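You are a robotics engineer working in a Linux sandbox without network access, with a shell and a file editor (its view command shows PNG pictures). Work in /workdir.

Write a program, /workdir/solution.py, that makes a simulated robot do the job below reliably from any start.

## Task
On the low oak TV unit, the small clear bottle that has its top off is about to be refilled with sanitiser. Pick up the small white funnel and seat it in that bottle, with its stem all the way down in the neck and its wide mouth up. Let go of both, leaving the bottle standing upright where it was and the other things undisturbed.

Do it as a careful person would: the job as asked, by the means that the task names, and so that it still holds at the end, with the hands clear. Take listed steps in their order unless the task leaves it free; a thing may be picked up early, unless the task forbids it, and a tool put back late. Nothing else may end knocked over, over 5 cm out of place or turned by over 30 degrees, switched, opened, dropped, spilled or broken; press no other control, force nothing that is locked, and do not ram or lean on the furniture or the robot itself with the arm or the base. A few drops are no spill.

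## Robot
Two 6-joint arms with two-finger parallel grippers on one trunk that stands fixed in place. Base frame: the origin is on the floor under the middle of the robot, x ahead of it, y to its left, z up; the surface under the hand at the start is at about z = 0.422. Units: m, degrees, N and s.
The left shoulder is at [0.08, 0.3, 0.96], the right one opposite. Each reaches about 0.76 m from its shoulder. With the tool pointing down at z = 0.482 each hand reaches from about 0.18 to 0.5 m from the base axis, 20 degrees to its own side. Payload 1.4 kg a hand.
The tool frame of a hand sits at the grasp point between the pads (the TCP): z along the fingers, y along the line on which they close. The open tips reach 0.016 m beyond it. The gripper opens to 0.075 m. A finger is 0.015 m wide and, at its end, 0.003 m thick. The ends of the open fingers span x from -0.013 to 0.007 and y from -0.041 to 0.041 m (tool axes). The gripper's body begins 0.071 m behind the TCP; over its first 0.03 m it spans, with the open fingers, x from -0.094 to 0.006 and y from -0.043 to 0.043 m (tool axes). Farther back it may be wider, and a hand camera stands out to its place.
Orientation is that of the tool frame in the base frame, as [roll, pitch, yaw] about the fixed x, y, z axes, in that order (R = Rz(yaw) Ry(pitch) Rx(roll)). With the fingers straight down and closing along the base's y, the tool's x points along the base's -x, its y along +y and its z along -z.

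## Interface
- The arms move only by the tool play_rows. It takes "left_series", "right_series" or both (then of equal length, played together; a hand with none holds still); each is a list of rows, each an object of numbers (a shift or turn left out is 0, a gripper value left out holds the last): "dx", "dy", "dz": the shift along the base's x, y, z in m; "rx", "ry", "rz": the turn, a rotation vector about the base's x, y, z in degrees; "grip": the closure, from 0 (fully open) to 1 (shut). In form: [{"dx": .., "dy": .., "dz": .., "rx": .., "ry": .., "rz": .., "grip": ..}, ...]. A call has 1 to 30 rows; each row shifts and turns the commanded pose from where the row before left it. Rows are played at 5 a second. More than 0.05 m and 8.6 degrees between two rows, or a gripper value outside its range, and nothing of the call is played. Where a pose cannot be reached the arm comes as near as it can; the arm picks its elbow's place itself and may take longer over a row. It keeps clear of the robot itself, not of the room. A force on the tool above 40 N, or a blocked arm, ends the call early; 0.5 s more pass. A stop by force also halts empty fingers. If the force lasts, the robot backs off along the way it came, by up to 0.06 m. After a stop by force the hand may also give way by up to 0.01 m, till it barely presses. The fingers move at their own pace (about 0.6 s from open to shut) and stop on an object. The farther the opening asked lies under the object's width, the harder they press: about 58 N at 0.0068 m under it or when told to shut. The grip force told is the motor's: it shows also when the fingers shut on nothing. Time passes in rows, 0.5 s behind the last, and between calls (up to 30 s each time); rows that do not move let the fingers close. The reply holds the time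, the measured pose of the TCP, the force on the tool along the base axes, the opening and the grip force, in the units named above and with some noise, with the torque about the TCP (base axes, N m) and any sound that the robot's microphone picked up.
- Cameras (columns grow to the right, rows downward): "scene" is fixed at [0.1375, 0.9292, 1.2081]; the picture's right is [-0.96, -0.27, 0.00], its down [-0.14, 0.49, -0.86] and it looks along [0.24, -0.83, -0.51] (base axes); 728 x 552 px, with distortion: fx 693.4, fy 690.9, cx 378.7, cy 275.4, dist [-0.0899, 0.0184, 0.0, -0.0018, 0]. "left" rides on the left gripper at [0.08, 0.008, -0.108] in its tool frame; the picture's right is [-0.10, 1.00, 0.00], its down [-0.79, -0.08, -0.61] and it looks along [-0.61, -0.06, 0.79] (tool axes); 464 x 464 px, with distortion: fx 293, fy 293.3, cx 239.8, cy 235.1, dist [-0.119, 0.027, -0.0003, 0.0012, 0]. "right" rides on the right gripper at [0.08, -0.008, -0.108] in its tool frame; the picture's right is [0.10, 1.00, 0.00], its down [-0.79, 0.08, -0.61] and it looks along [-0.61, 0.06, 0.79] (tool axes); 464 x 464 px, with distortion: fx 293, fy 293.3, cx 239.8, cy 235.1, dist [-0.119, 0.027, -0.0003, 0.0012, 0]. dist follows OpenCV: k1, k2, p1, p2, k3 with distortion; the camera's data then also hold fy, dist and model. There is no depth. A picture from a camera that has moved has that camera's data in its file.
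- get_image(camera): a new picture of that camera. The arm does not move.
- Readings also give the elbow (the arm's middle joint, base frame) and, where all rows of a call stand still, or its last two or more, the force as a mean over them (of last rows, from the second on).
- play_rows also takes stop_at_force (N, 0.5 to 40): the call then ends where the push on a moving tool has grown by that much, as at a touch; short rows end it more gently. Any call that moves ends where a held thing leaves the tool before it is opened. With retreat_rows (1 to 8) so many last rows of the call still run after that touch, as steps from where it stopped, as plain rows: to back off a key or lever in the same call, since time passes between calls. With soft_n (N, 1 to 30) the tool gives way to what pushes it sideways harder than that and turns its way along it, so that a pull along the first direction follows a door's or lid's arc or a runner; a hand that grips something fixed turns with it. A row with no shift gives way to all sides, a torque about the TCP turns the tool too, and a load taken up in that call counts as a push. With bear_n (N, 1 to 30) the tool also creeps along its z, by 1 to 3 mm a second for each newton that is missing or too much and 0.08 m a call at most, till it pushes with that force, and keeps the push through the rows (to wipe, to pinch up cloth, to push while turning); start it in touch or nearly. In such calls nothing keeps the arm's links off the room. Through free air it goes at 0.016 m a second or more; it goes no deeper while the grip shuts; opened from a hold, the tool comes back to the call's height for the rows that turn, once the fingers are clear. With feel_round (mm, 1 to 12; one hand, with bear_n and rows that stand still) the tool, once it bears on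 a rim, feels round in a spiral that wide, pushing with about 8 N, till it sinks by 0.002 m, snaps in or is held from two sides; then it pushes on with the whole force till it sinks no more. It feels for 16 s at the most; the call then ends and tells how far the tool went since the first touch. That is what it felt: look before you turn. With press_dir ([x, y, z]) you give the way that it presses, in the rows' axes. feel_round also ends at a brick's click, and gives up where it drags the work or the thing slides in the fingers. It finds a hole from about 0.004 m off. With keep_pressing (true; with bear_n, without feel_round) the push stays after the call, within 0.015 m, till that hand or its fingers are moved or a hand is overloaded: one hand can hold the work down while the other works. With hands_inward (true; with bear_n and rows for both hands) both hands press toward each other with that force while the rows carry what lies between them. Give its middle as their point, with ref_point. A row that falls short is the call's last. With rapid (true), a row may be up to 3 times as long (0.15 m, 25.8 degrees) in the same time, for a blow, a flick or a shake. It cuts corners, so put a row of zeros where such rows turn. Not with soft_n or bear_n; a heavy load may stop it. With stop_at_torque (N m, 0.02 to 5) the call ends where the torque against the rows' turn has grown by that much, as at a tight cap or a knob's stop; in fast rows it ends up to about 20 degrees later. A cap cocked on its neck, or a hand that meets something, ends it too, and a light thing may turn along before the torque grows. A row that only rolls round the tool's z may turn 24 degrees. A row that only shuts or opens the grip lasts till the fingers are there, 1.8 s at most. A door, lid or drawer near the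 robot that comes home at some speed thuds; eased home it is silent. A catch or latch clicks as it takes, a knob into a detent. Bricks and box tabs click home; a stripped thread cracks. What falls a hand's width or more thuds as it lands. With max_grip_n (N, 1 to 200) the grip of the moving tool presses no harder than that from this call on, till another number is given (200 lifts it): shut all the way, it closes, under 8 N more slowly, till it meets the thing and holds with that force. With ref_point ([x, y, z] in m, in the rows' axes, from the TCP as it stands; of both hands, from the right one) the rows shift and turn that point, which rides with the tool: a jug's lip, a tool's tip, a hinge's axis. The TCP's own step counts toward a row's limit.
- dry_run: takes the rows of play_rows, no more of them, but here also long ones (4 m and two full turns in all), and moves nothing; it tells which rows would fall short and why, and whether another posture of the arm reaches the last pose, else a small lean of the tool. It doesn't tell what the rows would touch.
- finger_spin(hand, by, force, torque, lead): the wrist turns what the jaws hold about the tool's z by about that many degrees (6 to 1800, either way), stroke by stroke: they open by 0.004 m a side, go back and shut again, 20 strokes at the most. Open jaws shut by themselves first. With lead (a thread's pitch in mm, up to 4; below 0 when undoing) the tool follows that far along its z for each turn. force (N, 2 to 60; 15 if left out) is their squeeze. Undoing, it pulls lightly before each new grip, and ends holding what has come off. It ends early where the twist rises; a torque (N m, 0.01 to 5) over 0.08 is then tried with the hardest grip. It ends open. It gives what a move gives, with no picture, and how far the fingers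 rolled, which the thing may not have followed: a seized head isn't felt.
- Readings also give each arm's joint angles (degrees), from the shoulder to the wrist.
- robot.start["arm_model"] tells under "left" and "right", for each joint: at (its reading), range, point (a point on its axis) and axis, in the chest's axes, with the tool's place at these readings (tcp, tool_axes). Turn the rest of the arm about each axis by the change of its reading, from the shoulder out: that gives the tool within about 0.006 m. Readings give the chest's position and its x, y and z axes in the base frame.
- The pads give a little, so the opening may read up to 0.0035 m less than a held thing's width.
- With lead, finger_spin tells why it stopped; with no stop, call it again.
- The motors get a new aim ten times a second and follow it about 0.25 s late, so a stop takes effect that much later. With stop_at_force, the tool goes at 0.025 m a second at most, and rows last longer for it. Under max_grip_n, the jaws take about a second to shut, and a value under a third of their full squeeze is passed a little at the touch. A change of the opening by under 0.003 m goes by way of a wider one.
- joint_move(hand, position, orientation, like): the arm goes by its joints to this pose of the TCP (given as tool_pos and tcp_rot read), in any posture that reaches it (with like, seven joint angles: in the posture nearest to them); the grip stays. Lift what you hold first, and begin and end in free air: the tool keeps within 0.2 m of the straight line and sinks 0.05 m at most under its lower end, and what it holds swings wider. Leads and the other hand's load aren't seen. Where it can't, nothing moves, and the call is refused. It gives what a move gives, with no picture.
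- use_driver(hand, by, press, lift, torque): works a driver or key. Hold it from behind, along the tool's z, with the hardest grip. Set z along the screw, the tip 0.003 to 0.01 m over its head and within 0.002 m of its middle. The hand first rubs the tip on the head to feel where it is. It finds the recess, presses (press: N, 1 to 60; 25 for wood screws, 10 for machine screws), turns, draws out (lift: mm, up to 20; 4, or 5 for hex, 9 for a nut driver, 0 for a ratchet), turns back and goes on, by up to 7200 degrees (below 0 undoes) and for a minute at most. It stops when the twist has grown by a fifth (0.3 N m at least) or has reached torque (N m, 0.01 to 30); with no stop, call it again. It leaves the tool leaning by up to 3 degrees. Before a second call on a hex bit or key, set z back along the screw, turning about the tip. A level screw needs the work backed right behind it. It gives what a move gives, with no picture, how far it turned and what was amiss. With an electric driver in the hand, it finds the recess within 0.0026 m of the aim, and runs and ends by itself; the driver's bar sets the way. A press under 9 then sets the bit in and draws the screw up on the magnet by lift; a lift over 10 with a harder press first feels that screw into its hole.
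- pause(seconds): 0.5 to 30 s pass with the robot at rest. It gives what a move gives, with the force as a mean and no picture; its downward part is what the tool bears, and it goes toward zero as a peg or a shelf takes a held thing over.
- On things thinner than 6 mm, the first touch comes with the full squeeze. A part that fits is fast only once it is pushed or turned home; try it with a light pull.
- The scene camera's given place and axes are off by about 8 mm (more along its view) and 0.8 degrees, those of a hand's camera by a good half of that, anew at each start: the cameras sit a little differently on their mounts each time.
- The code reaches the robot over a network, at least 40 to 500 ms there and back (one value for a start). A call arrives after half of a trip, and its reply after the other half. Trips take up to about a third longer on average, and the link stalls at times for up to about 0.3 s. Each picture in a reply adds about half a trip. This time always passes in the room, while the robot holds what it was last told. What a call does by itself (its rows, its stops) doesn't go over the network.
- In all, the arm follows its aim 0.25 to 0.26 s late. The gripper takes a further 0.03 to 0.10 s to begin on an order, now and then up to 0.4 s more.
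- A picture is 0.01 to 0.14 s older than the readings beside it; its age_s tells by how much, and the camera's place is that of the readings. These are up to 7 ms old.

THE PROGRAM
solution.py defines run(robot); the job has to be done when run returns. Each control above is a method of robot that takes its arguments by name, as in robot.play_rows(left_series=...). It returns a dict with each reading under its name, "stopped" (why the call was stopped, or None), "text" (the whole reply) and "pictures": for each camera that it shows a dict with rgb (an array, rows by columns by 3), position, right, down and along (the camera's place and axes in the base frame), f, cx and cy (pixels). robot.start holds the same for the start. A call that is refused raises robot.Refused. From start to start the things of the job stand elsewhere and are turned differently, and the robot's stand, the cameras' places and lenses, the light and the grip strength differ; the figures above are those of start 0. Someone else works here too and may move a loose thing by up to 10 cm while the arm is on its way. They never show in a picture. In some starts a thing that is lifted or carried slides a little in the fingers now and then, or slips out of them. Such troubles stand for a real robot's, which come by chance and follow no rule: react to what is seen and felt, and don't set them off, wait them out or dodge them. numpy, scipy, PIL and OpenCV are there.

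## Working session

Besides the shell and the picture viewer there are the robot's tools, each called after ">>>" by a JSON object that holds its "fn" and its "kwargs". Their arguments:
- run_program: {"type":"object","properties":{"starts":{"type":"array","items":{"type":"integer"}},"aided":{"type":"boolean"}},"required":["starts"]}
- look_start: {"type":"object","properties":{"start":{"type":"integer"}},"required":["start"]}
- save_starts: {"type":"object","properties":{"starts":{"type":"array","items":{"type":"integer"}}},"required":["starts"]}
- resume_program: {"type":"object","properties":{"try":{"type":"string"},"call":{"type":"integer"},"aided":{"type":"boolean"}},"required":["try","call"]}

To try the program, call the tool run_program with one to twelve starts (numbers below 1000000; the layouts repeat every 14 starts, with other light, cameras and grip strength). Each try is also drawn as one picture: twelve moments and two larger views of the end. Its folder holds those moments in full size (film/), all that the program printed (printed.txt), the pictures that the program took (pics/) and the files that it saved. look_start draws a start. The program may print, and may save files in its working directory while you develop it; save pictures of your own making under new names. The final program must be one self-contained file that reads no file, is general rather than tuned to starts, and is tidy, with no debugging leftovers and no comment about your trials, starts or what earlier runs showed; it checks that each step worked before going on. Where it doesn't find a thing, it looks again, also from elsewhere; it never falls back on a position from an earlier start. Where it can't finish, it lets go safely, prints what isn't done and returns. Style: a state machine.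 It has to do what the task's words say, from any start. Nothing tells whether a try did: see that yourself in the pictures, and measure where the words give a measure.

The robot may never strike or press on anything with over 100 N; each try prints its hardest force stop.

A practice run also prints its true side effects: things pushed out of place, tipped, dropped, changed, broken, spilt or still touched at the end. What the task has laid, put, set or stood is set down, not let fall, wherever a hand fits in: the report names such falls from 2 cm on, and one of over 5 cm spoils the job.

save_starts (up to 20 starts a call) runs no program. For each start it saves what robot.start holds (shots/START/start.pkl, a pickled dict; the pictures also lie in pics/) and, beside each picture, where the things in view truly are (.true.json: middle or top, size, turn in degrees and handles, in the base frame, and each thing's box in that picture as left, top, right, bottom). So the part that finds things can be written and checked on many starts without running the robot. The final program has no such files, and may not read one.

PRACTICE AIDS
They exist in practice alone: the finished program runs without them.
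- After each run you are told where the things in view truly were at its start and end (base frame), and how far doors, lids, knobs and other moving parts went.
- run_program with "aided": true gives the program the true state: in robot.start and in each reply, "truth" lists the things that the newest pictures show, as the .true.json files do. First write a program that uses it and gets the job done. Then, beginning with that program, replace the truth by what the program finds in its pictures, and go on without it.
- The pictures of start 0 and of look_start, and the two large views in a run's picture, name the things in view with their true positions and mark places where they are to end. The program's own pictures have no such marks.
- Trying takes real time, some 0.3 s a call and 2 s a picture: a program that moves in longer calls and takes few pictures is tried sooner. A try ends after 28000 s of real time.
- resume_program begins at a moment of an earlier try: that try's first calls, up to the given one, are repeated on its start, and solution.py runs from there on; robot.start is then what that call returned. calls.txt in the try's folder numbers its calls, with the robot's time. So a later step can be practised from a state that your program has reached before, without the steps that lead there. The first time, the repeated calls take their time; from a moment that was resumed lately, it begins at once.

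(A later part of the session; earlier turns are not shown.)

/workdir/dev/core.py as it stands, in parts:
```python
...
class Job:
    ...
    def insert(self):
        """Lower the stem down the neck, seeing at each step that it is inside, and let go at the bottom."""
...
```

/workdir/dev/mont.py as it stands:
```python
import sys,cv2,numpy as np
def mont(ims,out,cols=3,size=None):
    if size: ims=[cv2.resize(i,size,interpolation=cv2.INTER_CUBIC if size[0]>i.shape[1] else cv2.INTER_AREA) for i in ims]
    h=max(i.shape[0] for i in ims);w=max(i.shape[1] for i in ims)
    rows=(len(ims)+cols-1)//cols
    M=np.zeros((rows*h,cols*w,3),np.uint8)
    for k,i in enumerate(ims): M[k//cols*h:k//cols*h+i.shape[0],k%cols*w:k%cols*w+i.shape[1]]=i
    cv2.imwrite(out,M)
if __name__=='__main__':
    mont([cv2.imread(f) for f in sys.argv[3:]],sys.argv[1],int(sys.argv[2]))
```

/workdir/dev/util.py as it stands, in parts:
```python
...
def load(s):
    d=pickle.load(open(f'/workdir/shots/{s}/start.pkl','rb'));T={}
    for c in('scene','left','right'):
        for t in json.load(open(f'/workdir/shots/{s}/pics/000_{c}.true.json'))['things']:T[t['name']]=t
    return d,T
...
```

```bash
cd /workdir; grep -vE "^  follow" runs/011_start39/trace.txt | cut -c1-150 | sed -n '/^== carry/,$p' | head -150
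```

```text
== carry call 29 t=86 right [419.2 24.9 476.4] gap 45.7 held [-7.0 -0.1 4.7]<yaw 179 tilt 134>
  #32 track F 0.89 [586.5 -119.9 618.9][-1.4 2.0] d[-3.6 1.7 0.5]  TF[584, -123, 601] t1 TB[626, -129] t0
  #32 find_near B 0.48 [634.5 -132.1 492.4][11.1 -2.5] d[14.0 2.7 -20.6]  TF[584, -123, 601] t1 TB[626, -129] t0
  #32 track B 0.83 [628.4 -129.7 507.7][1.0 0.8] d[-6.2 2.3 15.2]  TF[584, -123, 601] t1 TB[626, -129] t0
== align call 32 t=97 right [582.6 -118.0 616.6] gap 45.1 held [-4.6 -0.1 1.5]<yaw 177 tilt 136>
  #34 track F 0.85 [633.0 -127.7 588.7][-0.3 0.4] d[0.6 -0.0 -0.1]  TF[629, -131, 571] t2 TB[626, -129] t0
  #34 track B 0.85 [629.3 -125.7 506.9][-0.2 -0.1] d[-0.9 2.4 -1.4]  TF[629, -131, 571] t2 TB[626, -129] t0
  neck depth -34.4 miss [3.9 -2.3 34.4]
  #36 track F 0.88 [625.6 -125.7 566.3][0.1 -0.3] d[-0.1 0.0 0.0]  TF[622, -132, 549] t3 TB[626, -129] t0
  #36 track B 0.84 [629.1 -122.5 506.9][-1.0 0.3] d[-0.2 3.2 -0.0]  TF[622, -132, 549] t3 TB[626, -129] t0
  neck depth -12.0 miss [-3.5 -3.0 12.0]
== centre call 36 t=103 right [621.2 -123.7 564.3] gap 45.1 held [-4.9 0.1 1.9]<yaw 177 tilt 136>
  #43 track F 0.92 [624.7 -122.0 556.6][5.8 4.0] d[-2.9 0.8 4.7]  TF[618, -133, 539] t12 TB[626, -129] t0
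  #43 track B 0.88 [632.5 -121.4 505.8][-1.0 0.3] d[3.4 1.1 -1.1]  TF[618, -133, 539] t12 TB[626, -129] t0
  neck depth -3.3 miss [-12.7 -4.0 3.7]
== withdraw call 43 t=114 right [623.2 -120.8 549.8] gap 43.5 held [-6.0 -0.1 -3.6]<yaw 167 tilt 132>
  #45 track F 0.83 [625.7 -121.4 572.2][5.4 4.0] d[0.0 0.0 -0.0]  TF[622, -131, 554] t12 TB[626, -129] t0
  #45 track B 0.81 [629.9 -122.4 506.5][-1.0 0.1] d[-2.6 -1.0 0.7]  TF[622, -131, 554] t12 TB[626, -129] t0
  neck depth -18.2 miss [-8.7 -2.3 18.5]
== align call 45 t=116 right [624.2 -120.1 565.5] gap 43.9 held [-6.0 -0.1 -3.5]<yaw 167 tilt 132>
  #47 track F 0.88 [626.9 -122.1 579.9][-0.6 0.3] d[0.0 -0.1 -0.0]  TF[625, -127, 562] t6 TB[626, -129] t0
  #47 track B 0.77 [630.4 -125.2 505.8][-0.2 -0.4] d[0.4 -2.8 -0.7]  TF[625, -127, 562] t6 TB[626, -129] t0
  neck depth -26.7 miss [-3.0 2.9 26.7]
  #49 track F 0.92 [642.8 -120.4 581.9][-2.1 -1.0] d[0.1 -0.0 -0.0]  TF[642, -125, 565] t5 TB[626, -129] t0
  #49 track B 0.79 [629.1 -124.5 504.8][0.3 -0.6] d[-1.3 0.8 -1.0]  TF[642, -125, 565] t5 TB[626, -129] t0
  neck depth -29.7 miss [15.5 4.9 29.7]
== centre call 49 t=122 right [642.1 -118.5 575.3] gap 43.9 held [-6.1 -0.1 -3.4]<yaw 167 tilt 132>
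  #51 track F 0.94 [627.7 -125.6 560.5][-1.8 -0.9] d[-0.1 0.0 0.0]  TF[628, -131, 544] t5 TB[626, -129] t0
  #51 track B 0.81 [628.7 -124.4 504.7][-0.5 -0.2] d[-0.4 0.1 -0.0]  TF[628, -131, 544] t5 TB[626, -129] t0
  neck depth -8.3 miss [0.4 -0.5 8.3]
  #55 track F 0.94 [627.5 -125.5 553.0][-2.0 -1.0] d[-0.4 0.2 0.1]  TF[627, -130, 536] t5 TB[626, -129] t0
  #55 track B 0.92 [629.0 -124.7 504.7][-0.7 -0.1] d[0.3 -0.3 0.0]  TF[627, -130, 536] t5 TB[626, -129] t0
  neck depth -0.7 miss [0.1 0.1 0.7]
  #61 track F 0.91 [628.9 -125.1 553.4][-2.4 -1.1] d[-0.1 0.0 0.0]  TF[629, -130, 537] t5 TB[626, -130] t0
  #61 track B 0.87 [628.6 -125.1 504.7][-0.4 -0.4] d[-0.4 -0.4 -0.0]  TF[629, -130, 537] t5 TB[626, -130] t0
  neck depth -1.2 miss [2.3 0.9 1.2]
  #67 track F 0.96 [628.4 -125.9 552.8][-2.2 -1.0] d[-0.1 0.0 0.0]  TF[629, -131, 537] t5 TB[625, -130] t0
  #67 track B 0.86 [628.0 -125.9 504.2][-0.2 -0.7] d[-0.6 -0.8 -0.5]  TF[629, -131, 537] t5 TB[625, -130] t0
  neck depth -1.2 miss [2.2 0.8 1.2]
  #73 track F 0.95 [627.4 -126.6 553.1][-1.7 -0.7] d[-0.1 0.0 0.0]  TF[628, -132, 537] t5 TB[624, -131] t1
  #73 track B 0.87 [626.7 -126.7 504.4][-0.5 -0.7] d[-1.4 -0.8 0.2]  TF[628, -132, 537] t5 TB[624, -131] t1
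  neck depth -1.2 miss [2.2 0.6 1.3]
== withdraw call 73 t=156 right [627.3 -125.0 546.2] gap 43.9 held [-5.8 -0.1 -4.1]<yaw 167 tilt 132>
  #75 track F 0.91 [616.0 -131.4 556.4][0.4 -0.0] d[-0.2 0.0 0.1]  TF[615, -137, 539] t7 TB[617, -134] t10
  #75 track B 0.91 [613.7 -132.1 506.4][-9.6 -3.6] d[-12.9 -5.4 2.1]  TF[615, -137, 539] t7 TB[617, -134] t10
  neck depth -2.5 miss [2.0 0.7 2.5]
== align call 75 t=159 right [615.8 -129.9 549.5] gap 43.9 held [-5.7 -0.2 -4.3]<yaw 167 tilt 132>
  #77 track F 0.96 [600.8 -135.5 576.7][-7.5 -2.9] d[-0.4 0.2 0.0]  TF[604, -142, 561] t5 TB[624, -131] t0
  #77 track B 0.80 [627.6 -124.1 504.8][-0.1 -0.5] d[13.9 8.0 -1.6]  TF[604, -142, 561] t5 TB[624, -131] t0
  neck depth -24.4 miss [-20.5 -9.1 24.9]
  #79 track F 0.91 [621.7 -127.4 560.5][0.9 0.0] d[0.5 -0.2 -0.1]  TF[621, -133, 543] t8 TB[624, -131] t0
  #79 track B 0.84 [627.3 -125.7 505.4][-0.8 0.0] d[-0.2 -1.6 0.6]  TF[621, -133, 543] t8 TB[624, -131] t0
  neck depth -7.6 miss [-6.4 -1.7 7.6]
== centre call 79 t=165 right [621.3 -125.8 553.6] gap 43.9 held [-5.7 -0.1 -4.2]<yaw 167 tilt 132>
  #86 track F 0.89 [626.4 -125.0 559.5][0.8 -0.3] d[0.1 -0.0 -0.1]  TF[625, -131, 542] t8 TB[624, -131] t0
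  #86 track B 0.88 [627.5 -125.8 505.4][-0.7 0.0] d[0.2 -0.2 0.0]  TF[625, -131, 542] t8 TB[624, -131] t0
  neck depth -6.6 miss [-1.8 1.1 6.6]
  #89 track F 0.89 [625.9 -125.3 554.3][1.2 -0.2] d[-0.1 0.0 0.0]  TF[625, -131, 537] t8 TB[624, -131] t0
  #89 track B 0.88 [627.4 -126.0 505.2][-0.7 0.0] d[-0.1 -0.2 -0.1]  TF[625, -131, 537] t8 TB[624, -131] t0
  neck depth -1.5 miss [-2.5 0.9 1.6]
== insert call 89 t=179 right [625.5 -123.8 547.4] gap 43.9 held [-5.7 -0.1 -4.2]<yaw 167 tilt 132>
  #91 track F 0.84 [625.1 -122.6 554.1][-0.2 0.2] d[-4.1 1.5 1.5]  TF[627, -129, 536] t11 TB[625, -130] t2
  #91 track B 0.89 [629.4 -124.3 505.1][0.6 1.1] d[2.1 1.8 -0.1]  TF[627, -129, 536] t11 TB[625, -130] t2
  neck depth -1.4 miss [-4.2 1.5 1.4]
== withdraw call 91 t=182 right [628.8 -122.5 545.7] gap 43.9 held [-3.8 -0.2 -8.3]<yaw 167 tilt 134>
  #93 track F 0.83 [623.2 -122.9 561.3][-0.4 0.1] d[-0.0 -0.0 0.0]  TF[625, -130, 542] t11 TB[624, -131] t0
  #93 track B 0.86 [628.4 -125.4 506.0][-0.8 -0.0] d[1.0 0.6 0.8]  TF[625, -130, 542] t11 TB[624, -131] t0
  neck depth -7.8 miss [-4.8 2.5 7.8]
== align call 93 t=184 right [627.0 -122.8 552.9] gap 43.9 held [-3.8 -0.2 -8.3]<yaw 167 tilt 134>
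  #95 track F 0.76 [628.7 -122.6 586.7][-1.8 0.1] d[0.0 0.1 -0.2]  TF[630, -128, 568] t10 TB[624, -131] t0
  #95 track B 0.86 [628.3 -126.7 505.7][-0.1 -0.5] d[-0.0 -1.3 -0.2]  TF[630, -128, 568] t10 TB[624, -131] t0
  neck depth -33.4 miss [1.9 4.0 33.4]
  #97 track F 0.69 [623.3 -128.8 566.2][0.6 -0.7] d[-0.1 0.0 0.1]  TF[625, -135, 548] t12 TB[624, -131] t0
  #97 track B 0.82 [627.7 -126.5 505.2][-0.6 -0.1] d[-0.6 0.2 -0.5]  TF[625, -135, 548] t12 TB[624, -131] t0
  neck depth -13.5 miss [-5.0 -1.8 13.5]
== centre call 97 t=192 right [626.9 -128.8 557.8] gap 43.9 held [-3.6 -0.1 -8.3]<yaw 167 tilt 134>
  #101 track F 0.78 [628.1 -127.1 558.4][1.8 -1.1] d[0.1 -0.1 0.1]  TF[629, -133, 540] t13 TB[624, -131] t0
  #101 track B 0.87 [627.8 -126.2 505.1][-0.7 0.1] d[0.1 0.3 -0.1]  TF[629, -133, 540] t13 TB[624, -131] t0
  neck depth -5.7 miss [-1.2 0.1 5.8]
  #105 track F 0.64 [637.9 -131.8 551.3][14.2 -6.1] d[9.4 -4.1 -2.3]  TF[628, -134, 536] t16 TB[625, -130] t1
  #105 track B 0.94 [628.7 -124.5 504.9][-0.1 0.3] d[0.9 1.7 -0.2]  TF[628, -134, 536] t16 TB[625, -130] t1
  neck depth 1.1 miss [-2.3 -2.4 1.7]
== withdraw call 105 t=210 right [631.8 -127.3 545.1] gap 43.9 held [-9.7 -0.5 0.4]<yaw 168 tilt 120>
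== recover call 106 t=216 right [627.7 -129.0 555.7] gap 43.9 held [-9.7 -0.5 0.4]<yaw 168 tilt 120>
== choose call 109 t=223 right [605.7 -125.1 645.6] gap 43.9 held [-9.7 -0.5 0.4]<yaw 168 tilt 120>
  cost total 23.1 rest 20.0
  plan ('right', 'A', '[-9.7 -0.5 0.4]', '[-84.7 17.4 -50.2]', 59, '[388.3 2.6 444.2]<yaw 150 tilt 67>')
== carry call 109 t=223 right [605.7 -125.1 645.6] gap 43.9 held [-9.7 -0.5 0.4]<yaw 168 tilt 120>
  #112 track F 0.86 [377.8 7.3 524.2]<yaw 153 tilt 71> d[-1.3 0.9 -2.0]  TF[396, -1, 517] t68 TB[625, -130] t0
== set_down call 112 t=242 right [386.0 -0.2 527.8] gap 43.5 held [-11.5 -0.3 2.2]<yaw 165 tilt 117>
  #114 track F 0.93 [387.0 0.1 468.6]<yaw 151 tilt 64> d[0.4 -1.2 3.1]  TF[404, -8, 457] t65 TB[625, -130] t0
== recover call 114 t=246 right [394.5 -6.7 468.6] gap 43.5 held [-10.1 0.4 -0.8]<yaw 163 tilt 120>
== choose call 117 t=253 right [395.2 -4.7 564.9] gap 43.5 held [-10.1 0.4 -0.8]<yaw 163 tilt 120>
  cost total 24.8 rest 20.0
  plan ('right', 'A', '[-10.1 0.4 -0.8]', '[-83.1 24.7 -49.8]', 59, '[388.3 2.6 444.2]<yaw 150 tilt 67>')
== carry call 117 t=253 right [395.2 -4.7 564.9] gap 43.5 held [-10.1 0.4 -0.8]<yaw 163 tilt 120>
  #119 track F 0.85 [383.1 5.4 527.4]<yaw 149 tilt 67> d[0.5 0.4 0.4]  TF[401, -5, 516] t68 TB[625, -130] t0
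== set_down call 119 t=261 right [389.9 -2.1 527.4] gap 43.5 held [-10.1 -0.3 -1.2]<yaw 165 tilt 120>
  #121 track F 0.93 [384.3 4.6 465.3]<yaw 155 tilt 76> d[-2.0 1.0 -0.8]  TF[403, -3, 458] t76 TB[625, -130] t0
== recover call 121 t=265 right [393.2 -3.8 466.1] gap 43.5 held [-12.3 0.5 -0.7]<yaw 159 tilt 111>
== choose call 124 t=273 right [391.3 -4.0 561.9] gap 43.5 held [-12.3 0.5 -0.7]<yaw 159 tilt 111>
  cost total 26.8 rest 20.0
  plan ('right', 'A', '[-12.3 0.5 -0.7]', '[-86.9 33.3 -36.6]', 67, '[388.3 2.6 444.2]<yaw 150 tilt 67>')
== carry call 124 t=273 right [391.3 -4.0 561.9] gap 43.5 held [-12.3 0.5 -0.7]<yaw 159 tilt 111>
  #126 track F 0.83 [388.1 2.9 528.1]<yaw 149 tilt 68> d[0.1 0.7 -0.4]  TF[405, -5, 519] t68 TB[625, -130] t0
== set_down call 126 t=281 right [396.1 -7.0 527.7] gap 43.5 held [-12.7 -0.1 -0.2]<yaw 160 tilt 111>
  #128 track F 0.98 [388.0 1.2 465.1]<yaw 151 tilt 67> d[-0.1 -0.6 0.3]  TF[406, -7, 456] t68 TB[625, -130] t0
  #130 track F 0.88 [386.7 1.1 447.0]<yaw 151 tilt 67> d[-0.2 -0.3 0.3]  TF[406, -9, 437] t68 TB[625, -130] t0
== recover call 130 t=287 right [395.0 -7.9 446.0] gap 43.5 held [-12.2 0.8 -0.9]<yaw 158 tilt 112>
== choose call 133 t=294 right [397.6 -8.8 541.9] gap 43.5 held [-12.2 0.8 -0.9]<yaw 158 tilt 112>
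  cost total 26.9 rest 20.0
  plan ('right', 'A', '[-12.2 0.8 -0.9]', '[-86.1 34.0 -37.7]', 66, '[388.3 2.6 444.2]<yaw 150 tilt 67>')
== carry call 133 t=294 right [397.6 -8.8 541.9] gap 43.5 held [-12.2 0.8 -0.9]<yaw 158 tilt 112>
  #135 track F 0.82 [390.8 5.8 529.4]<yaw 149 tilt 69> d[0.3 0.9 -0.7]  TF[409, -5, 521] t68 TB[625, -130] t0
== set_down call 135 t=302 right [398.7 -4.2 529.1] gap 43.5 held [-12.8 -0.1 -0.1]<yaw 160 tilt 111>
  #137 track F 0.97 [386.6 1.2 464.2]<yaw 150 tilt 67> d[-0.1 -0.6 0.4]  TF[404, -8, 455] t68 TB[625, -130] t0
  #139 track F 0.89 [386.7 1.0 445.8]<yaw 151 tilt 67> d[-0.3 -0.3 0.2]  TF[405, -8, 437] t68 TB[625, -130] t0
== recover call 139 t=308 right [395.0 -8.1 444.7] gap 43.5 held [-12.3 0.8 -0.8]<yaw 158 tilt 112>
  stopped why   File "solution.py", line 556, in play
    raise Stopped(reply["stopped"])
<run_path>.Stopped: stopped in row 8 (right hand): the held thing left the tool; the commanded pose is now the measured one

== recover call 142 t=315 right [399.8 -6.8 530.1] gap 32.6 held [-12.3 0.8 -0.8]<yaw 158 tilt 112>
== survey call 147 t=326 right [394.6 -9.7 606.7] gap 74.8 held None
  room F [495.2 -35.9 444.2]<yaw -30 tilt 67> B [624.4 -128.5 513.0][0.0 0.0] ['[623.3 59.4 546.0]', '[563.6 -0.2 546.0]', '[408.6 -160.0 622.0]', '[4
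== choose call 158 t=350 right [285.9 -299.5 798.8] gap 74.8 held None
  cost total 32.2 rest 22.5
  plan ('left', 'A', '[-1.4 0.0 8.4]', '[-91.4 0.0 40.7]', 114, '[421.7 5.2 444.2]<yaw -120 tilt 67>')
== approach call 159 t=382 left [310.0 330.0 800.6] gap 74.9 held None
  #161 find_near F 0.99 [492.9 -44.6 439.9]<yaw -32 tilt 67> d[-2.3 -8.7 -4.3]  TF[474, -26, 435] t67 TB[625, -130] t0
== reach call 161 t=388 left [459.4 -15.7 528.8] gap 74.9 held None
  cost total 31.5 rest 21.3
  plan ('left', 'A', '[-1.4 0.0 8.4]', '[-91.4 0.0 40.7]', 114, '[419.4 -3.4 444.2]<yaw -120 tilt 67>')
  #165 track F 0.99 [492.1 -44.7 439.4]<yaw -32 tilt 67> d[-0.8 -0.1 -0.4]  TF[474, -26, 435] t67 TB[625, -130] t0
  #167 track F 0.85 [493.0 -42.7 439.5]<yaw -32 tilt 67> d[1.1 1.9 0.3]  TF[474, -26, 435] t67 TB[625, -130] t0
  #169 track F 0.93 [491.7 -41.3 440.3]<yaw -32 tilt 68> d[-1.4 1.4 0.8]  TF[474, -26, 435] t67 TB[625, -130] t0
== survey call 174 t=415 left [441.5 -17.5 531.1] gap 75.3 held None
  room F [502.5 -37.7 444.2]<yaw -30 tilt 67> B [633.3 -129.3 513.0][0.0 0.0] ['[630.5 58.1 546.0]', '[414.3 -164.5 622.0]', '[414.3 -164.5 672.0]', '
== choose call 185 t=440 left [309.8 330.1 798.7] gap 75.3 held None
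  cost total 35.8 rest 20.7
  plan ('left', 'A', '[-1.4 0.0 8.4]', '[-91.4 0.0 40.7]', 114, '[450.4 27.3 444.2]<yaw -120 tilt 67>')
== approach call 185 t=440 left [309.8 330.1 798.7] gap 75.3 held None
  #187 find_near F 0.26 [475.2 2.5 425.3]<yaw -12 tilt 72> d[-27.3 40.3 -18.8]  TF[475, 30, 435] t67 TB[625, -130] t0
== survey call 187 t=476 left [468.9 -12.8 526.8] gap 75.3 held None
  room F [466.1 17.5 444.2]<yaw -135 tilt 67> B [634.8 -126.3 513.0][0.0 0.0] ['[630.0 60.7 546.0]', '[569.1 1.3 546.0]', '[413.6 -160.7 622.0]', '[41
== choose call 198 t=501 left [309.9 328.4 799.0] gap 75.3 held None
  cost total 11.4 rest 0.0
  plan ('right', 'B', '[1.6 -20.4 17.6]', '[-26.2 -53.0 -80.7]', 18, '[634.8 -126.3 538.5][0.0 0.0]')
== approach call 199 t=532 right [282.4 -298.9 800.4] gap 74.8 held None
  #201 find_near F 0.85 [467.9 16.6 440.4]<yaw -142 tilt 69> d[1.8 -0.9 -3.8]  TF[474, 31, 435] t67 TB[625, -130] t0
```

```bash
cd /workdir; sed -n '/^== centre call 36/,/^== centre call 79/p' runs/011_start39/trace.txt | grep -v "^  #" | cut -c1-170
```

```text
== centre call 36 t=103 right [621.2 -123.7 564.3] gap 45.1 held [-4.9 0.1 1.9]<yaw 177 tilt 136>
  follow move [3.5 3.0 -5.0] miss [-2.5 -2.8 -5.7] jm [-0.1 0.8 -0.3 -0.1 -0.1 0.3] lag [0.2 0.5 -1.2 0.7 0.1 0.2]
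  follow move [2.3 2.3 0.8] miss [2.5 1.0 0.5] jm [0.0 0.0 0.2 -1.1 -0.1 0.0] lag [0.1 0.4 -1.3 0.9 0.6 0.2]
  follow move [-2.6 -0.9 -1.3] miss [-2.9 -0.3 -3.0] jm [-0.0 2.0 -4.1 3.3 0.5 0.0] lag [0.2 -1.6 2.8 -2.4 0.1 0.2]
  follow move [3.1 0.3 1.6] miss [1.1 1.6 0.8] jm [0.1 -2.1 4.7 -3.6 0.2 0.1] lag [0.1 0.5 -1.9 1.2 -0.2 0.1]
  follow move [-1.5 -1.7 -0.5] miss [-0.8 -0.6 -2.2] jm [0.0 1.1 -1.8 1.1 -0.1 -0.0] lag [0.1 -0.6 -0.0 0.1 -0.1 0.1]
  follow move [0.8 0.6 0.3] miss [-0.6 -0.6 -1.2] jm [-0.0 0.4 -0.5 0.3 0.0 -0.1] lag [0.1 -0.9 0.5 -0.2 0.2 0.2]
  neck depth -3.3 miss [-12.7 -4.0 3.7]
== withdraw call 43 t=114 right [623.2 -120.8 549.8] gap 43.5 held [-6.0 -0.1 -3.6]<yaw 167 tilt 132>
  follow move [-0.0 -0.0 11.7] miss [-2.5 -1.8 -0.4] jm [-0.1 -1.0 2.3 -1.0 0.0 -0.1] lag [0.1 0.1 -1.8 0.8 0.2 0.1]
  neck depth -18.2 miss [-8.7 -2.3 18.5]
== align call 45 t=116 right [624.2 -120.1 565.5] gap 43.9 held [-6.0 -0.1 -3.5]<yaw 167 tilt 132>
  follow move [4.5 -0.5 11.8] miss [-5.2 -1.3 -6.7] jm [0.1 0.6 -0.0 0.5 -0.1 0.1] lag [-0.3 -0.9 -1.5 -0.0 0.3 0.2]
  neck depth -26.7 miss [-3.0 2.9 26.7]
  follow move [3.3 -3.3 -12.6] miss [13.6 4.9 14.9] jm [-0.0 -0.4 -2.1 0.3 -0.1 -0.2] lag [-0.3 0.6 0.3 0.2 0.5 0.0]
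  neck depth -29.7 miss [15.5 4.9 29.7]
== centre call 49 t=122 right [642.1 -118.5 575.3] gap 43.9 held [-6.1 -0.1 -3.4]<yaw 167 tilt 132>
  follow move [-14.1 -5.5 -22.7] miss [-0.0 -0.2 1.5] jm [-0.0 -0.3 0.0 0.6 -0.0 -0.0] lag [-0.1 0.9 0.3 -0.7 0.4 0.0]
  neck depth -8.3 miss [0.4 -0.5 8.3]
  follow move [1.0 -0.1 -6.3] miss [-2.0 -1.5 -1.1] jm [-0.0 -0.3 0.9 -0.4 -0.1 -0.0] lag [-0.2 1.2 -0.8 0.3 0.5 -0.2]
  follow move [1.8 1.4 1.1] miss [0.7 0.2 -1.0] jm [-0.1 0.4 -0.7 0.2 0.2 -0.2] lag [-0.2 0.8 -0.2 -0.6 0.3 -0.0]
  follow move [-0.6 -0.2 -0.4] miss [0.2 -0.1 0.1] jm [-0.0 0.0 -0.1 0.1 -0.0 0.0] lag [-0.2 0.8 -0.1 0.1 0.4 -0.1]
  neck depth -0.7 miss [0.1 0.1 0.7]
  follow move [1.0 -0.5 0.8] miss [0.2 -0.7 -0.8] jm [-0.1 0.3 -0.6 0.5 0.0 -0.1] lag [-0.1 0.7 0.0 -1.0 0.0 -0.1]
  follow move [-0.0 0.6 -0.1] miss [2.2 1.1 0.7] jm [-0.0 0.2 -0.4 -0.5 0.2 -0.0] lag [-0.1 0.4 0.4 -0.5 0.2 -0.1]
  follow move [-2.2 -1.1 -1.5] miss [1.8 0.9 1.1] jm [0.0 0.0 0.1 -0.7 0.1 -0.0] lag [-0.1 0.4 0.3 0.6 -0.1 -0.0]
  follow move [-1.8 -0.9 -1.2] miss [1.7 0.9 1.4] jm [0.0 0.0 -0.4 0.0 -0.0 -0.0] lag [-0.1 0.4 0.7 0.6 -0.1 0.0]
  follow move [-1.6 -0.8 -1.1] miss [1.3 0.7 1.2] jm [0.0 -0.1 0.3 -0.6 0.0 0.0] lag [-0.1 0.5 0.4 1.2 -0.1 0.0]
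  neck depth -1.2 miss [2.3 0.9 1.2]
  follow move [-0.7 -1.2 -0.4] miss [1.7 -0.2 0.5] jm [-0.0 0.2 -0.4 -0.2 -0.1 -0.1] lag [-0.1 0.5 0.6 1.4 0.0 0.1]
  follow move [-1.6 0.2 -1.2] miss [1.4 0.1 1.1] jm [-0.0 -0.0 0.0 -0.4 -0.1 0.1] lag [-0.1 0.6 0.5 1.8 0.3 0.0]
  follow move [-1.4 -0.2 -1.0] miss [1.1 0.3 1.0] jm [0.1 0.1 -0.4 0.2 -0.3 0.1] lag [-0.1 0.5 0.9 1.5 0.6 -0.1]
  follow move [-1.0 -0.2 -0.7] miss [0.9 0.2 0.7] jm [0.0 -0.1 0.3 -0.7 -0.1 -0.1] lag [-0.2 0.6 0.6 2.3 0.7 0.0]
  follow move [-1.0 -0.2 -0.7] miss [1.1 0.1 0.5] jm [-0.0 0.1 -0.2 -0.1 0.0 0.0] lag [-0.1 0.5 0.8 2.4 0.7 -0.0]
  neck depth -1.2 miss [2.2 0.8 1.2]
  follow move [-0.7 -1.1 -0.4] miss [1.6 0.4 0.9] jm [-0.1 0.1 -0.3 -0.0 0.2 -0.1] lag [-0.1 0.6 0.7 2.5 0.0 0.0]
  follow move [-1.4 -0.5 -1.0] miss [1.1 0.6 1.0] jm [0.0 0.0 -0.2 -0.1 -0.1 0.1] lag [-0.1 0.6 0.9 2.5 0.3 -0.0]
  follow move [-1.1 -0.5 -0.7] miss [0.8 0.1 0.7] jm [-0.0 -0.1 0.4 -0.7 -0.0 -0.1] lag [-0.1 0.7 0.5 3.2 0.2 0.0]
  follow move [-0.9 -0.1 -0.6] miss [0.8 0.3 0.5] jm [-0.0 -0.1 0.2 -0.5 0.0 0.0] lag [-0.1 0.8 0.3 3.7 0.5 0.0]
  follow move [-0.8 -0.4 -0.6] miss [0.6 0.1 0.6] jm [0.0 0.1 -0.7 0.8 -0.1 -0.1] lag [-0.1 0.6 1.0 3.0 0.5 0.1]
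  neck depth -1.2 miss [2.2 0.6 1.3]
== withdraw call 73 t=156 right [627.3 -125.0 546.2] gap 43.9 held [-5.8 -0.1 -4.1]<yaw 167 tilt 132>
  follow move [0.0 0.0 13.8] miss [-10.7 -5.3 -10.8] jm [-0.1 0.5 0.8 1.0 0.1 -0.2] lag [-0.1 -0.7 0.2 0.8 0.4 0.1]
  neck depth -2.5 miss [2.0 0.7 2.5]
== align call 75 t=159 right [615.8 -129.9 549.5] gap 43.9 held [-5.7 -0.2 -4.3]<yaw 167 tilt 132>
  follow move [-5.4 -1.9 27.3] miss [-7.6 -2.5 -6.9] jm [0.1 0.1 0.3 1.6 -0.0 -0.1] lag [0.0 -0.9 0.2 -0.8 0.1 -0.3]
  neck depth -24.4 miss [-20.5 -9.1 24.9]
  follow move [25.8 11.0 -10.5] miss [-5.6 -3.4 -5.6] jm [-0.1 0.3 0.2 0.9 0.0 -0.1] lag [-0.2 0.5 -0.1 0.2 0.5 0.3]
  neck depth -7.6 miss [-6.4 -1.7 7.6]
== centre call 79 t=165 right [621.3 -125.8 553.6] gap 43.9 held [-5.7 -0.1 -4.2]<yaw 167 tilt 132>
```

```bash
cd /workdir; grep -vE "^  follow" runs/011_start27/trace.txt | cut -c1-140 | sed -n '/^== carry/,$p' | grep -v "track B" | head -90
```

```text
== carry call 31 t=78 right [493.0 27.4 491.4] gap 45.4 held [-4.9 -0.1 3.5]<yaw 180 tilt 138>
  #34 track F 0.84 [606.6 -112.7 618.8][-0.5 0.3] d[-0.4 -0.4 0.1]  TF[608, -115, 591] t2 TB[639, -97] t0
  #34 find_near B 0.95 [639.7 -100.8 515.8][-0.6 3.1] d[13.1 -13.6 2.8]  TF[608, -115, 591] t2 TB[639, -97] t0
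== align call 34 t=86 right [602.9 -116.6 618.0] gap 45.4 held [-4.5 -0.1 3.0]<yaw 179 tilt 138>
  #36 track F 0.76 [639.1 -98.2 594.6][-0.6 -0.1] d[-0.7 -0.5 0.2]  TF[641, -104, 567] t1 TB[639, -97] t0
  neck depth -31.4 miss [0.8 -7.8 31.4]
  #38 track F 0.88 [637.7 -89.1 575.0][0.5 -0.2] d[0.9 0.8 -0.3]  TF[638, -96, 548] t1 TB[639, -97] t0
  neck depth -11.6 miss [-2.0 1.8 11.6]
== centre call 38 t=94 right [633.9 -93.4 574.2] gap 45.4 held [-4.7 0.0 3.3]<yaw 179 tilt 138>
  #42 track F 0.90 [639.4 -91.4 570.1][0.7 -0.3] d[0.2 0.1 -0.0]  TF[637, -96, 544] t1 TB[639, -97] t0
  neck depth -7.2 miss [-2.4 1.7 7.2]
  #48 track F 0.85 [640.9 -93.8 570.6][-1.2 -0.2] d[-0.6 -0.8 1.4]  TF[639, -99, 544] t1 TB[639, -97] t0
  neck depth -7.7 miss [0.2 -1.2 7.7]
  #55 track F 0.78 [637.4 -93.5 556.6]<yaw 47 tilt 32> d[-0.3 -0.2 3.6]  TF[627, -108, 533] t32 TB[639, -98] t0
  neck depth 6.8 miss [-20.2 -18.6 6.3]
== withdraw call 55 t=113 right [634.2 -96.9 550.8] gap 44.9 held [-7.3 -0.0 -1.2]<yaw -180 tilt 105>
  #57 track F 0.83 [640.3 -92.4 581.3]<yaw 47 tilt 33> d[0.4 0.5 -0.2]  TF[632, -107, 557] t32 TB[639, -98] t0
  neck depth -16.8 miss [-17.2 -19.8 24.2]
== align call 57 t=119 right [636.8 -96.2 575.7] gap 44.9 held [-7.6 0.0 -0.6]<yaw 180 tilt 104>
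== recover call 57 t=119 right [636.8 -96.2 575.7] gap 44.9 held [-7.6 0.0 -0.6]<yaw 180 tilt 104>
== choose call 60 t=125 right [618.6 -111.0 662.3] gap 44.9 held [-7.6 0.0 -0.6]<yaw 180 tilt 104>
  cost total 23.5 rest 18.3
  plan ('right', 'A', '[-7.6 0.0 -0.6]', '[-96.9 0.2 -24.8]', 76, '[386.1 -46.2 444.2]<yaw 150 tilt 67>')
== carry call 60 t=125 right [618.6 -111.0 662.3] gap 44.9 held [-7.6 0.0 -0.6]<yaw 180 tilt 104>
  #63 track F 0.90 [394.2 -47.0 531.2]<yaw 150 tilt 68> d[-0.1 0.1 -0.2]  TF[417, -62, 523] t63 TB[639, -98] t0
== set_down call 63 t=138 right [400.7 -50.8 529.8] gap 44.9 held [-7.7 -0.0 -0.4]<yaw -180 tilt 104>
  #65 track F 0.90 [386.4 -48.4 479.2]<yaw 150 tilt 67> d[0.1 -0.1 0.2]  TF[410, -64, 471] t63 TB[639, -98] t0
  #67 track F 0.89 [387.3 -45.1 458.5]<yaw 150 tilt 68> d[-0.1 0.0 -0.0]  TF[411, -61, 450] t64 TB[639, -98] t0
  #69 track F 0.90 [384.7 -48.1 448.2]<yaw 150 tilt 67> d[0.1 -0.1 0.1]  TF[408, -63, 440] t63 TB[639, -98] t0
== survey call 73 t=152 right [390.1 -51.4 528.6] gap 75.0 held None
  room F [389.0 -60.7 444.2]<yaw 150 tilt 67> B [631.8 -103.2 513.0][0.0 0.0] ['[586.3 -42.8 546.0]', '[649.2 16.8 546.0]', '[439.5 -190.8 6
== choose call 85 t=176 right [280.7 -299.8 801.7] gap 75.0 held None
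  cost total 9.5 rest 0.0
  plan ('right', 'A', '[-1.4 0.0 8.4]', '[-66.9 0.0 -74.3]', 42, '[631.8 -103.2 538.5][0.0 0.0]')
== approach call 85 t=176 right [280.7 -299.8 801.7] gap 75.0 held None
  #87 find_near F 0.94 [397.3 -44.1 450.3]<yaw 146 tilt 69> d[8.3 16.5 6.2]  TF[414, -63, 435] t67 TB[639, -98] t0
== reach call 87 t=212 right [371.7 -49.4 534.6] gap 75.0 held None
  cost total 12.0 rest 0.0
  plan ('right', 'A', '[-1.4 0.0 8.4]', '[-66.9 0.0 -74.3]', 42, '[638.0 -85.3 538.5][0.0 0.0]')
  #91 track F 0.89 [395.0 -41.7 449.6]<yaw 146 tilt 68> d[-0.2 1.0 -0.2]  TF[414, -63, 435] t67 TB[639, -98] t0
  #93 track F 0.97 [392.5 -43.5 446.8]<yaw 146 tilt 67> d[-2.1 -2.0 -2.7]  TF[414, -63, 435] t67 TB[639, -98] t0
  #95 track F 0.97 [389.3 -43.3 446.3]<yaw 146 tilt 67> d[-3.7 0.4 -0.6]  TF[414, -63, 435] t67 TB[639, -98] t0
  #97 track F 0.94 [390.0 -45.5 446.0]<yaw 146 tilt 68> d[0.7 -2.1 -0.3]  TF[414, -63, 435] t67 TB[639, -98] t0
== grip call 97 t=224 right [388.9 -40.8 454.1] gap 60.3 held None
  grip miss [1.1 3.3 0.4]
  #100 track F 0.90 [390.2 -45.6 446.1]<yaw 146 tilt 68> d[0.2 -0.2 0.1]  TF[414, -63, 435] t67 TB[639, -98] t0
  grip miss [1.2 -0.5 0.3]
  shut gap 0.0462
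  #105 track F 0.99 [389.9 -47.3 465.3]<yaw 146 tilt 67> d[0.1 -0.9 0.2]  TF[414, -65, 454] t67 TB[639, -98] t0
== carry call 105 t=234 right [386.6 -44.8 473.0] gap 46.2 held [0.4 0.2 8.7]<yaw 180 tilt 138>
  #108 track F 0.90 [606.3 -85.7 617.7][0.6 -0.2] d[1.5 0.1 -0.4]  TF[605, -93, 590] t4 TB[639, -98] t0
  #108 find_near B 0.98 [641.0 -87.9 518.2][-1.8 -3.0] d[3.0 -2.6 5.2]  TF[605, -93, 590] t4 TB[639, -98] t0
== align call 108 t=247 right [599.3 -86.0 625.0] gap 46.2 held [-0.4 0.3 10.1]<yaw 180 tilt 138>
  #110 track F 0.97 [638.8 -92.7 595.9][-0.4 -0.0] d[-0.0 -0.1 0.0]  TF[638, -98, 567] t0 TB[639, -98] t0
  neck depth -30.9 miss [-0.2 0.2 30.9]
  #112 track F 0.97 [640.4 -94.1 579.6][-0.2 0.4] d[-0.1 -0.0 0.0]  TF[640, -99, 551] t0 TB[639, -98] t0
  neck depth -14.5 miss [1.0 -1.9 14.5]
== centre call 112 t=251 right [633.3 -94.2 586.7] gap 46.2 held [-0.4 0.1 10.0]<yaw 180 tilt 138>
  #116 track F 0.98 [639.6 -92.8 570.8][-0.1 0.3] d[-0.1 -0.0 0.0]  TF[639, -100, 542] t1 TB[639, -98] t0
  neck depth -5.6 miss [0.6 -2.4 5.6]
  #119 track F 0.97 [639.9 -90.2 570.4][-0.2 -0.2] d[0.2 -0.0 -0.0]  TF[640, -98, 542] t0 TB[639, -98] t0
  neck depth -5.4 miss [0.9 0.0 5.4]
  #126 track F 0.96 [640.4 -90.3 565.1][0.0 -0.1] d[-0.3 -0.0 0.1]  TF[640, -97, 537] t1 TB[640, -98] t1
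  neck depth -0.0 miss [0.2 2.4 0.0]
  #132 track F 0.93 [639.8 -92.7 565.3][1.2 0.1] d[-0.4 0.0 0.1]  TF[639, -98, 537] t2 TB[639, -100] t1
  neck depth -0.2 miss [-0.3 2.2 0.2]
  #135 track F 0.91 [640.0 -93.7 565.7][1.2 0.5] d[-0.3 0.0 0.1]  TF[640, -100, 537] t2 TB[640, -101] t2
  neck depth -0.5 miss [-0.7 2.1 0.5]
  #138 track F 0.95 [641.9 -95.6 565.7][0.5 0.7] d[0.9 -0.1 -0.2]  TF[641, -102, 537] t1 TB[641, -102] t3
  neck depth -0.3 miss [0.5 2.1 0.3]
== withdraw call 138 t=278 right [634.8 -95.5 572.6] gap 46.2 held [-0.4 0.1 9.9]<yaw -180 tilt 136>
  #140 track F 0.89 [630.1 -101.0 566.2][2.6 1.8] d[0.3 0.2 -0.1]  TF[627, -108, 537] t4 TB[641, -100] t1
  neck depth 0.1 miss [-11.2 -8.1 0.1]
== align call 140 t=280 right [622.9 -100.8 573.4] gap 46.2 held [-0.6 0.3 10.1]<yaw 180 tilt 136>
  #142 track F 0.98 [636.6 -95.2 596.0][-0.7 -0.0] d[-0.5 -0.1 0.1]  TF[637, -103, 566] t0 TB[640, -100] t0
  neck depth -29.5 miss [-2.4 -2.9 29.5]
  #144 track F 0.99 [639.1 -93.6 581.1][0.1 0.2] d[0.3 -0.0 -0.1]  TF[639, -101, 552] t1 TB[640, -100] t0
  neck depth -15.9 miss [-0.3 -1.5 15.9]
== centre call 144 t=284 right [631.9 -93.5 588.0] gap 46.2 held [-0.4 0.1 9.9]<yaw 180 tilt 136>
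  #148 track F 0.93 [636.5 -92.4 570.5][0.3 0.2] d[-0.4 0.0 0.1]  TF[637, -100, 542] t1 TB[640, -100] t0
  neck depth -5.4 miss [-3.5 -0.1 5.4]
  #155 track F 0.93 [637.9 -92.3 565.5][0.8 0.1] d[0.5 -0.1 -0.1]  TF[637, -98, 537] t1 TB[640, -100] t0
  neck depth -0.3 miss [-2.8 1.7 0.3]
  #161 track F 0.92 [639.0 -94.0 565.3][0.6 0.3] d[-0.4 0.1 0.1]  TF[638, -100, 537] t1 TB[640, -100] t0
  neck depth -0.4 miss [-1.9 -0.4 0.4]
== insert call 161 t=302 right [632.1 -93.9 572.2] gap 46.2 held [-0.3 0.2 9.7]<yaw -180 tilt 136>
  #163 track F 0.86 [640.8 -92.0 564.4][3.6 -0.2] d[0.4 0.0 -0.0]  TF[640, -100, 536] t4 TB[640, -99] t1
  neck depth 0.2 miss [-2.0 -0.5 0.1]
== withdraw call 163 t=304 right [633.4 -91.8 571.2] gap 46.2 held [-0.5 0.2 10.0]<yaw -179 tilt 132>
  #165 track F 0.85 [636.6 -94.8 571.3][4.4 0.3] d[0.5 0.1 -0.1]  TF[633, -102, 542] t5 TB[640, -100] t0
```

```bash
cd /workdir; cat dev/util.py dev/replay.py | head -120; cat > /tmp/j.py <<'E'
import sys,pickle,numpy as np
sys.path.insert(0,'/workdir/dev')
d=pickle.load(open('/workdir/runs/%s/log.pkl'%sys.argv[1],'rb'))
arm=sys.argv[2]
for i in range(int(sys.argv[3]),int(sys.argv[4])):
    n,k,r=d['log'][i]
    if n=='play_rows':
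        rows=k.get(arm+'_series')
        s=[sum(x.get(a,0) for x in rows) for a in('dx','dy','dz','rx','ry','rz')]
        print(i,len(rows),np.round(np.array(s)*[1000,1000,1000,1,1,1],1),r[arm+'_joint angles'],r[arm+'_tool_pos'],r[arm+'_force'],r[arm+'_finger_gap'],round(r['clock'],1))
print(d['log'][i][2]['text'])
print([t for t in d['log'][42][2].get('truth',[]) if 'funnel' in t['name'] or 'white-topped' in t['name']])
print(d['start']['arm_model'][arm]['range'])
E
python3 /tmp/j.py 011_start39 right 33 58
```

```text
import sys,pickle,json,time;sys.path.insert(0,'/workdir/dev')
from core import *
from mont import mont
np.set_printoptions(precision=1,suppress=True,linewidth=220)
FN,BN='small funnel','small white-topped spray bottle'
def load(s):
    d=pickle.load(open(f'/workdir/shots/{s}/start.pkl','rb'));T={}
    for c in('scene','left','right'):
        for t in json.load(open(f'/workdir/shots/{s}/pics/000_{c}.true.json'))['things']:T[t['name']]=t
    return d,T
def draw(view,items,size=450,half=None,flip=False,gamma=.7):
    UV=[]
    for shape,pose in items:
        P,N,K=shape.edges(pose,view.pos,.0025);UV.append((view.project(P),K))
    a=np.vstack([u for u,k in UV]);c=(a.min(0)+a.max(0))/2
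    half=half or np.abs(a-c).max()*1.25;k=size/2/half*(-1 if flip else 1)
    M=np.array([[k,0,size/2-k*c[0]],[0,k,size/2-k*c[1]]])
    im=cv2.warpAffine((255*(view.rgb/255)**gamma).astype(np.uint8)[...,::-1].copy(),M,(size,size),flags=cv2.INTER_CUBIC)
    for uv,K in UV:
        for u,kk in zip((uv-c)*k+size/2,K): cv2.circle(im,tuple(int(x*16) for x in u),16,(0,255,0) if kk=='outline' else (0,0,255),-1,cv2.LINE_AA,4)
    return im
import glob,os
def runlog(run):
    return pickle.load(open(f'/workdir/runs/{run}/log.pkl','rb'))
def picture(run,n,L=None):
    L=L or runlog(run); name,k,r=L['log'][n-1]; c=k['camera']; p=dict(r['pictures'][c])
    fs=glob.glob(f'/workdir/data/{run}/*.png') or glob.glob(f'/workdir/runs/{run}/pics/*.png')
    fs=sorted(fs,key=lambda f:int(os.path.basename(f).split('_')[0]))
    total=sum(x[0]=='get_image' for x in L['log']); i=sum(x[0]=='get_image' for x in L['log'][:n-1])
    f=fs[len(fs)-total+i]; assert f.endswith(c+'.png'),f
    p['rgb']=cv2.imread(f)[...,::-1].copy()
    return p,{t['name']:t for t in r.get('truth',[])}
def fitview(run,n,L=None):
    L=L or runlog(run); p,T=picture(run,n,L); v=View(p); fs=[f for f in L['fits'] if f[0]==n]
    if fs: v.pos,v.axes=fs[-1][3],fs[-1][4]
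    return v,{f[2]:Pose(*f[5]) for f in fs if f[5]},T
def crop(v,point,k=4,size=480,gamma=.8,flip=True):
    c=v.project(point); k=-k if flip else k
    M=np.array([[k,0,size/2-k*c[0]],[0,k,size/2-k*c[1]]])
    return cv2.warpAffine((255*(v.rgb/255)**gamma).astype(np.uint8)[...,::-1].copy(),M,(size,size),flags=cv2.INTER_CUBIC)
from util import *
import core
core.trace=lambda *a,**k:None
class Fake: pass
def frames(run):
    """(call, arm name, view, {shape: (expected, pose, agree)}, truth, gap) for each tracked picture"""
    cache=f'/tmp/frames_{run}.pkl'
    L=runlog(run)
    if os.path.exists(cache): rows=pickle.load(open(cache,'rb'))
    else:
        r=Fake(); r.start=dict(L['start']); r.start['pictures']={c:dict(p,rgb=np.zeros((8,8,3),np.uint8)) for c,p in L['start']['pictures'].items()}
        arms={n:Arm(r,n) for n in('left','right')}; rows=[]
        for n,(name,k,rep) in enumerate(L['log'],1):
            if name=='play_rows':
                arms['left' if 'left_series' in k else 'right'].read(rep)
            elif k['camera']!='scene':
                a=arms[k['camera']]; p,T=picture(run,n,L); r.get_image=lambda camera:{'pictures':{camera:p}}
                v=a.look(); fs=[f for f in L['fits'] if f[0]==n and f[1] in('track','find_near')]
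                if fs: rows.append((n,a.name,np.packbits(v.free>.5),fs,a.gap))
        pickle.dump(rows,open(cache,'wb'))
    for n,name,free,fs,gap in rows:
        p,T=picture(run,n,L); v=View(p); v.free=np.unpackbits(free).reshape(v.free.shape).astype(np.float32); v.pos,v.axes=fs[0][3],fs[0][4]
        yield n,name,v,{f[2]:(Pose(*f[7]),f[5] and Pose(*f[5]),f[6]) for f in fs},T,gap
def show(v,shape,pose,size=480,half=None,hidden_by=None,extra=()):
    P,O,K=shape.edges(pose,v.pos,.0012); keep=v.shows(P)
    if hidden_by is not None: keep&=~FUNNEL.covers(hidden_by,v.pos,P,margin=.0015)
    off=np.arange(-2,2.01,.5); st,sc=strengths(v,P,O,K,off); m,h=peaks(st,off,1.5); ok=(np.abs(m)<.8)&(h>3)
    uv=v.project(P); c=(uv.min(0)+uv.max(0))/2; half=half or np.abs(uv-c).max()*1.2; k=-size/2/half
    M=np.array([[k,0,size/2-k*c[0]],[0,k,size/2-k*c[1]]])
    im=cv2.warpAffine(v.rgb.astype(np.uint8)[...,::-1].copy(),M,(size,size),flags=cv2.INTER_CUBIC)
    for u,o,kk in zip((uv-c)*k+size/2,ok,keep): cv2.circle(im,tuple(int(x*16) for x in u),20,(255,0,0) if not kk else (0,255,0) if o else (0,0,255),-1,cv2.LINE_AA,4)
    return im
def surveys(run):
    """(call, views) for each survey"""
    L=runlog(run)
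    for f in L['fits']:
        if f[1]!='room': continue
        n=f[0]; calls=[i for i in range(1,n+1) if L['log'][i-1][0]=='get_image'][-len(f[3]):]
        views=[]
        for c,(pos,axes,free) in zip(calls,f[3]):
            p,T=picture(run,c,L); v=View(p); v.pos,v.axes=pos,axes; v.free=np.unpackbits(free)[:v.free.size].reshape(v.free.shape).astype(np.float32); v.raw=View(p); views.append(v)
        yield n,views
34 5 [ -4.4   6.7 -19.3   1.1  -0.3  -0.3] [23.0, 100.3, 0.0, 34.9, 13.8, 119.9, 40.9] [0.6219, -0.1239, 0.5644] [-0.7, -0.3, 2.2] 0.0451 103.3
36 5 [ 2.6  2.2 -4.6 -0.2 -0.1 -0.2] [23.1, 105.7, 0.0, 25.8, 18.0, 120.0, 41.4] [0.6223, -0.1235, 0.5536] [3.8, 1.7, -1.0] 0.0451 105.9
37 3 [ 5.1  4.8  1.9  1.3 -1.2  0.4] [23.1, 105.8, 0.0, 26.0, 16.2, 119.7, 41.4] [0.6271, -0.1202, 0.5549] [1.3, 0.8, -1.6] 0.0451 107.4
38 3 [-2.6 -0.9 -1.3 -0.2  0.7  0. ] [23.1, 107.8, 0.0, 21.9, 20.2, 119.2, 41.5] [0.6216, -0.1214, 0.5506] [-3.8, -1.4, 2.7] 0.0451 108.8
39 3 [ 3.2 -0.   1.8 -0.  -0.9 -0.2] [23.1, 105.4, 0.0, 27.1, 15.4, 119.3, 41.5] [0.6258, -0.1195, 0.553] [-6.6, -3.0, 3.1] 0.0451 110.4
40 3 [-1.5 -1.7 -0.5 -0.5  0.3 -0.2] [23.1, 106.7, 0.0, 24.9, 17.3, 119.7, 41.5] [0.6235, -0.1218, 0.5503] [6.3, 2.9, -5.7] 0.0449 112.0
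41 3 [ 0.7  1.4  0.1  0.4 -0.1  0.2] [23.1, 107.3, 0.0, 23.9, 17.7, 119.7, 41.5] [0.6237, -0.1218, 0.5494] [-4.7, -1.8, 1.9] 0.0435 114.1
43 4 [-0.5 -0.3 12.2 -0.   0.1 -0. ] [23.1, 100.7, 0.0, 34.8, 13.5, 119.7, 41.5] [0.6207, -0.1226, 0.5611] [-4.1, -2.1, 0.6] 0.0439 116.5
45 4 [12.2  0.5 19.7  4.5 -7.6 -0.3] [22.7, 93.3, 0.0, 52.6, -3.9, 118.5, 41.7] [0.6235, -0.122, 0.5706] [-4.2, -2.1, 1.4] 0.0439 118.9
47 4 [ -1.6  -4.9 -21.2   0.2   1.3   0.3] [22.1, 96.2, 0.0, 45.7, -2.4, 117.6, 41.7] [0.643, -0.1186, 0.5755] [-5.3, -1.9, 3.6] 0.0439 121.8
49 12 [-14.9  -3.9 -22.    0.1  -0.2   0. ] [22.1, 97.1, 0.0, 49.9, -7.1, 117.6, 41.7] [0.6279, -0.1241, 0.5541] [-0.2, 0.2, 1.8] 0.0439 126.3
51 5 [-0.2 -1.4 -6.6 -0.2  0.4  0.1] [22.1, 98.5, 0.0, 48.6, -7.1, 117.6, 41.7] [0.6259, -0.1253, 0.5464] [-5.3, -1.4, 4.6] 0.0439 129.0
52 3 [ 4.1  2.3  2.7  0.6 -1.1  0.1] [22.1, 99.0, 0.0, 47.9, -7.4, 117.2, 41.5] [0.6284, -0.1237, 0.5465] [-4.2, -0.8, 3.0] 0.0439 130.5
53 3 [-3.  -1.1 -2.1 -0.3  0.9  0. ] [22.0, 98.9, 0.0, 47.9, -7.2, 117.1, 41.6] [0.628, -0.124, 0.5462] [-1.3, -1.4, 2.2] 0.0439 131.9
55 3 [ 4.1 -0.1  2.9  0.  -1.2 -0.4] [22.0, 99.2, 0.0, 47.6, -7.2, 117.5, 41.6] [0.6284, -0.1249, 0.5461] [-5.0, -1.8, 4.0] 0.0439 134.1
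56 3 [-0.2  1.6 -0.3  0.4  0.1  0.4] [22.0, 99.3, 0.0, 47.3, -7.7, 117.1, 41.6] [0.6306, -0.1232, 0.5467] [-1.4, -0.4, 2.1] 0.0439 135.6
57 3 [-3.3 -2.3 -2.2 -0.6  0.9 -0.2] [22.0, 99.3, 0.0, 47.6, -7.9, 117.1, 41.5] [0.6302, -0.1234, 0.5463] [-2.4, 0.7, 1.5] 0.0439 137.1
clock: 137.1
left_tool_pos: [0.3104, 0.3314, 0.7988]
left_tcp_rot: [-179.6, -0.3, 145.1]
left_force: [-1.2, 0.0, 0.6]
left_mean force: [-0.89, -0.38, 0.48]
left_ft_torque: [-0.01, 0.0, 0.08]
left_finger_gap: 0.0749
left_grip_force: 0.0
left_joint angles: [-1.3, 18.4, 0.0, 128.1, 33.9, 89.9, -36.3]
left_elbow: [0.164, 0.3021, 1.2087]
right_tool_pos: [0.6302, -0.1234, 0.5463]
right_tcp_rot: [165.1, 46.0, 143.8]
right_force: [-2.4, 0.7, 1.5]
right_mean force: [0.26, 0.32, 0.15]
right_ft_torque: [0.06, -0.02, 0.02]
right_finger_gap: 0.0439
right_grip_force: 8.0
right_joint angles: [22.0, 99.3, 0.0, 47.6, -7.9, 117.1, 41.5]
right_elbow: [0.3209, -0.1965, 0.9181]
right joints allow a turn about the tool's z of: [70.0, -50.0]
chest position: [0.0, 0.0001, 0.96]
chest axes: [[1.0, 0.0, 0.0], [0.0, 1.0, 0.0], [0.0, 0.0, 1.0]]
[{'name': 'small funnel', 'centre': [0.618, -0.133, 0.539], 'size': [0.048, 0.046, 0.047], 'yaw': -131.0, 'tilt': 12, 'foot_top_z': [0.509, 0.569]}, {'name': 'small white-topped spray bottle', 'centre': [0.626, -0.129, 0.467], 'size': [0.031, 0.031, 0.091], 'yaw': -176.0, 'tilt': 0, 'foot_top_z': [0.422, 0.513]}]
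[[-148.0, 173.0], [-88.0, 118.0], [0.0, 0.0], [2.0, 175.0], [-88.0, 88.0], [2.0, 178.0], [-118.0, 118.0]]
```

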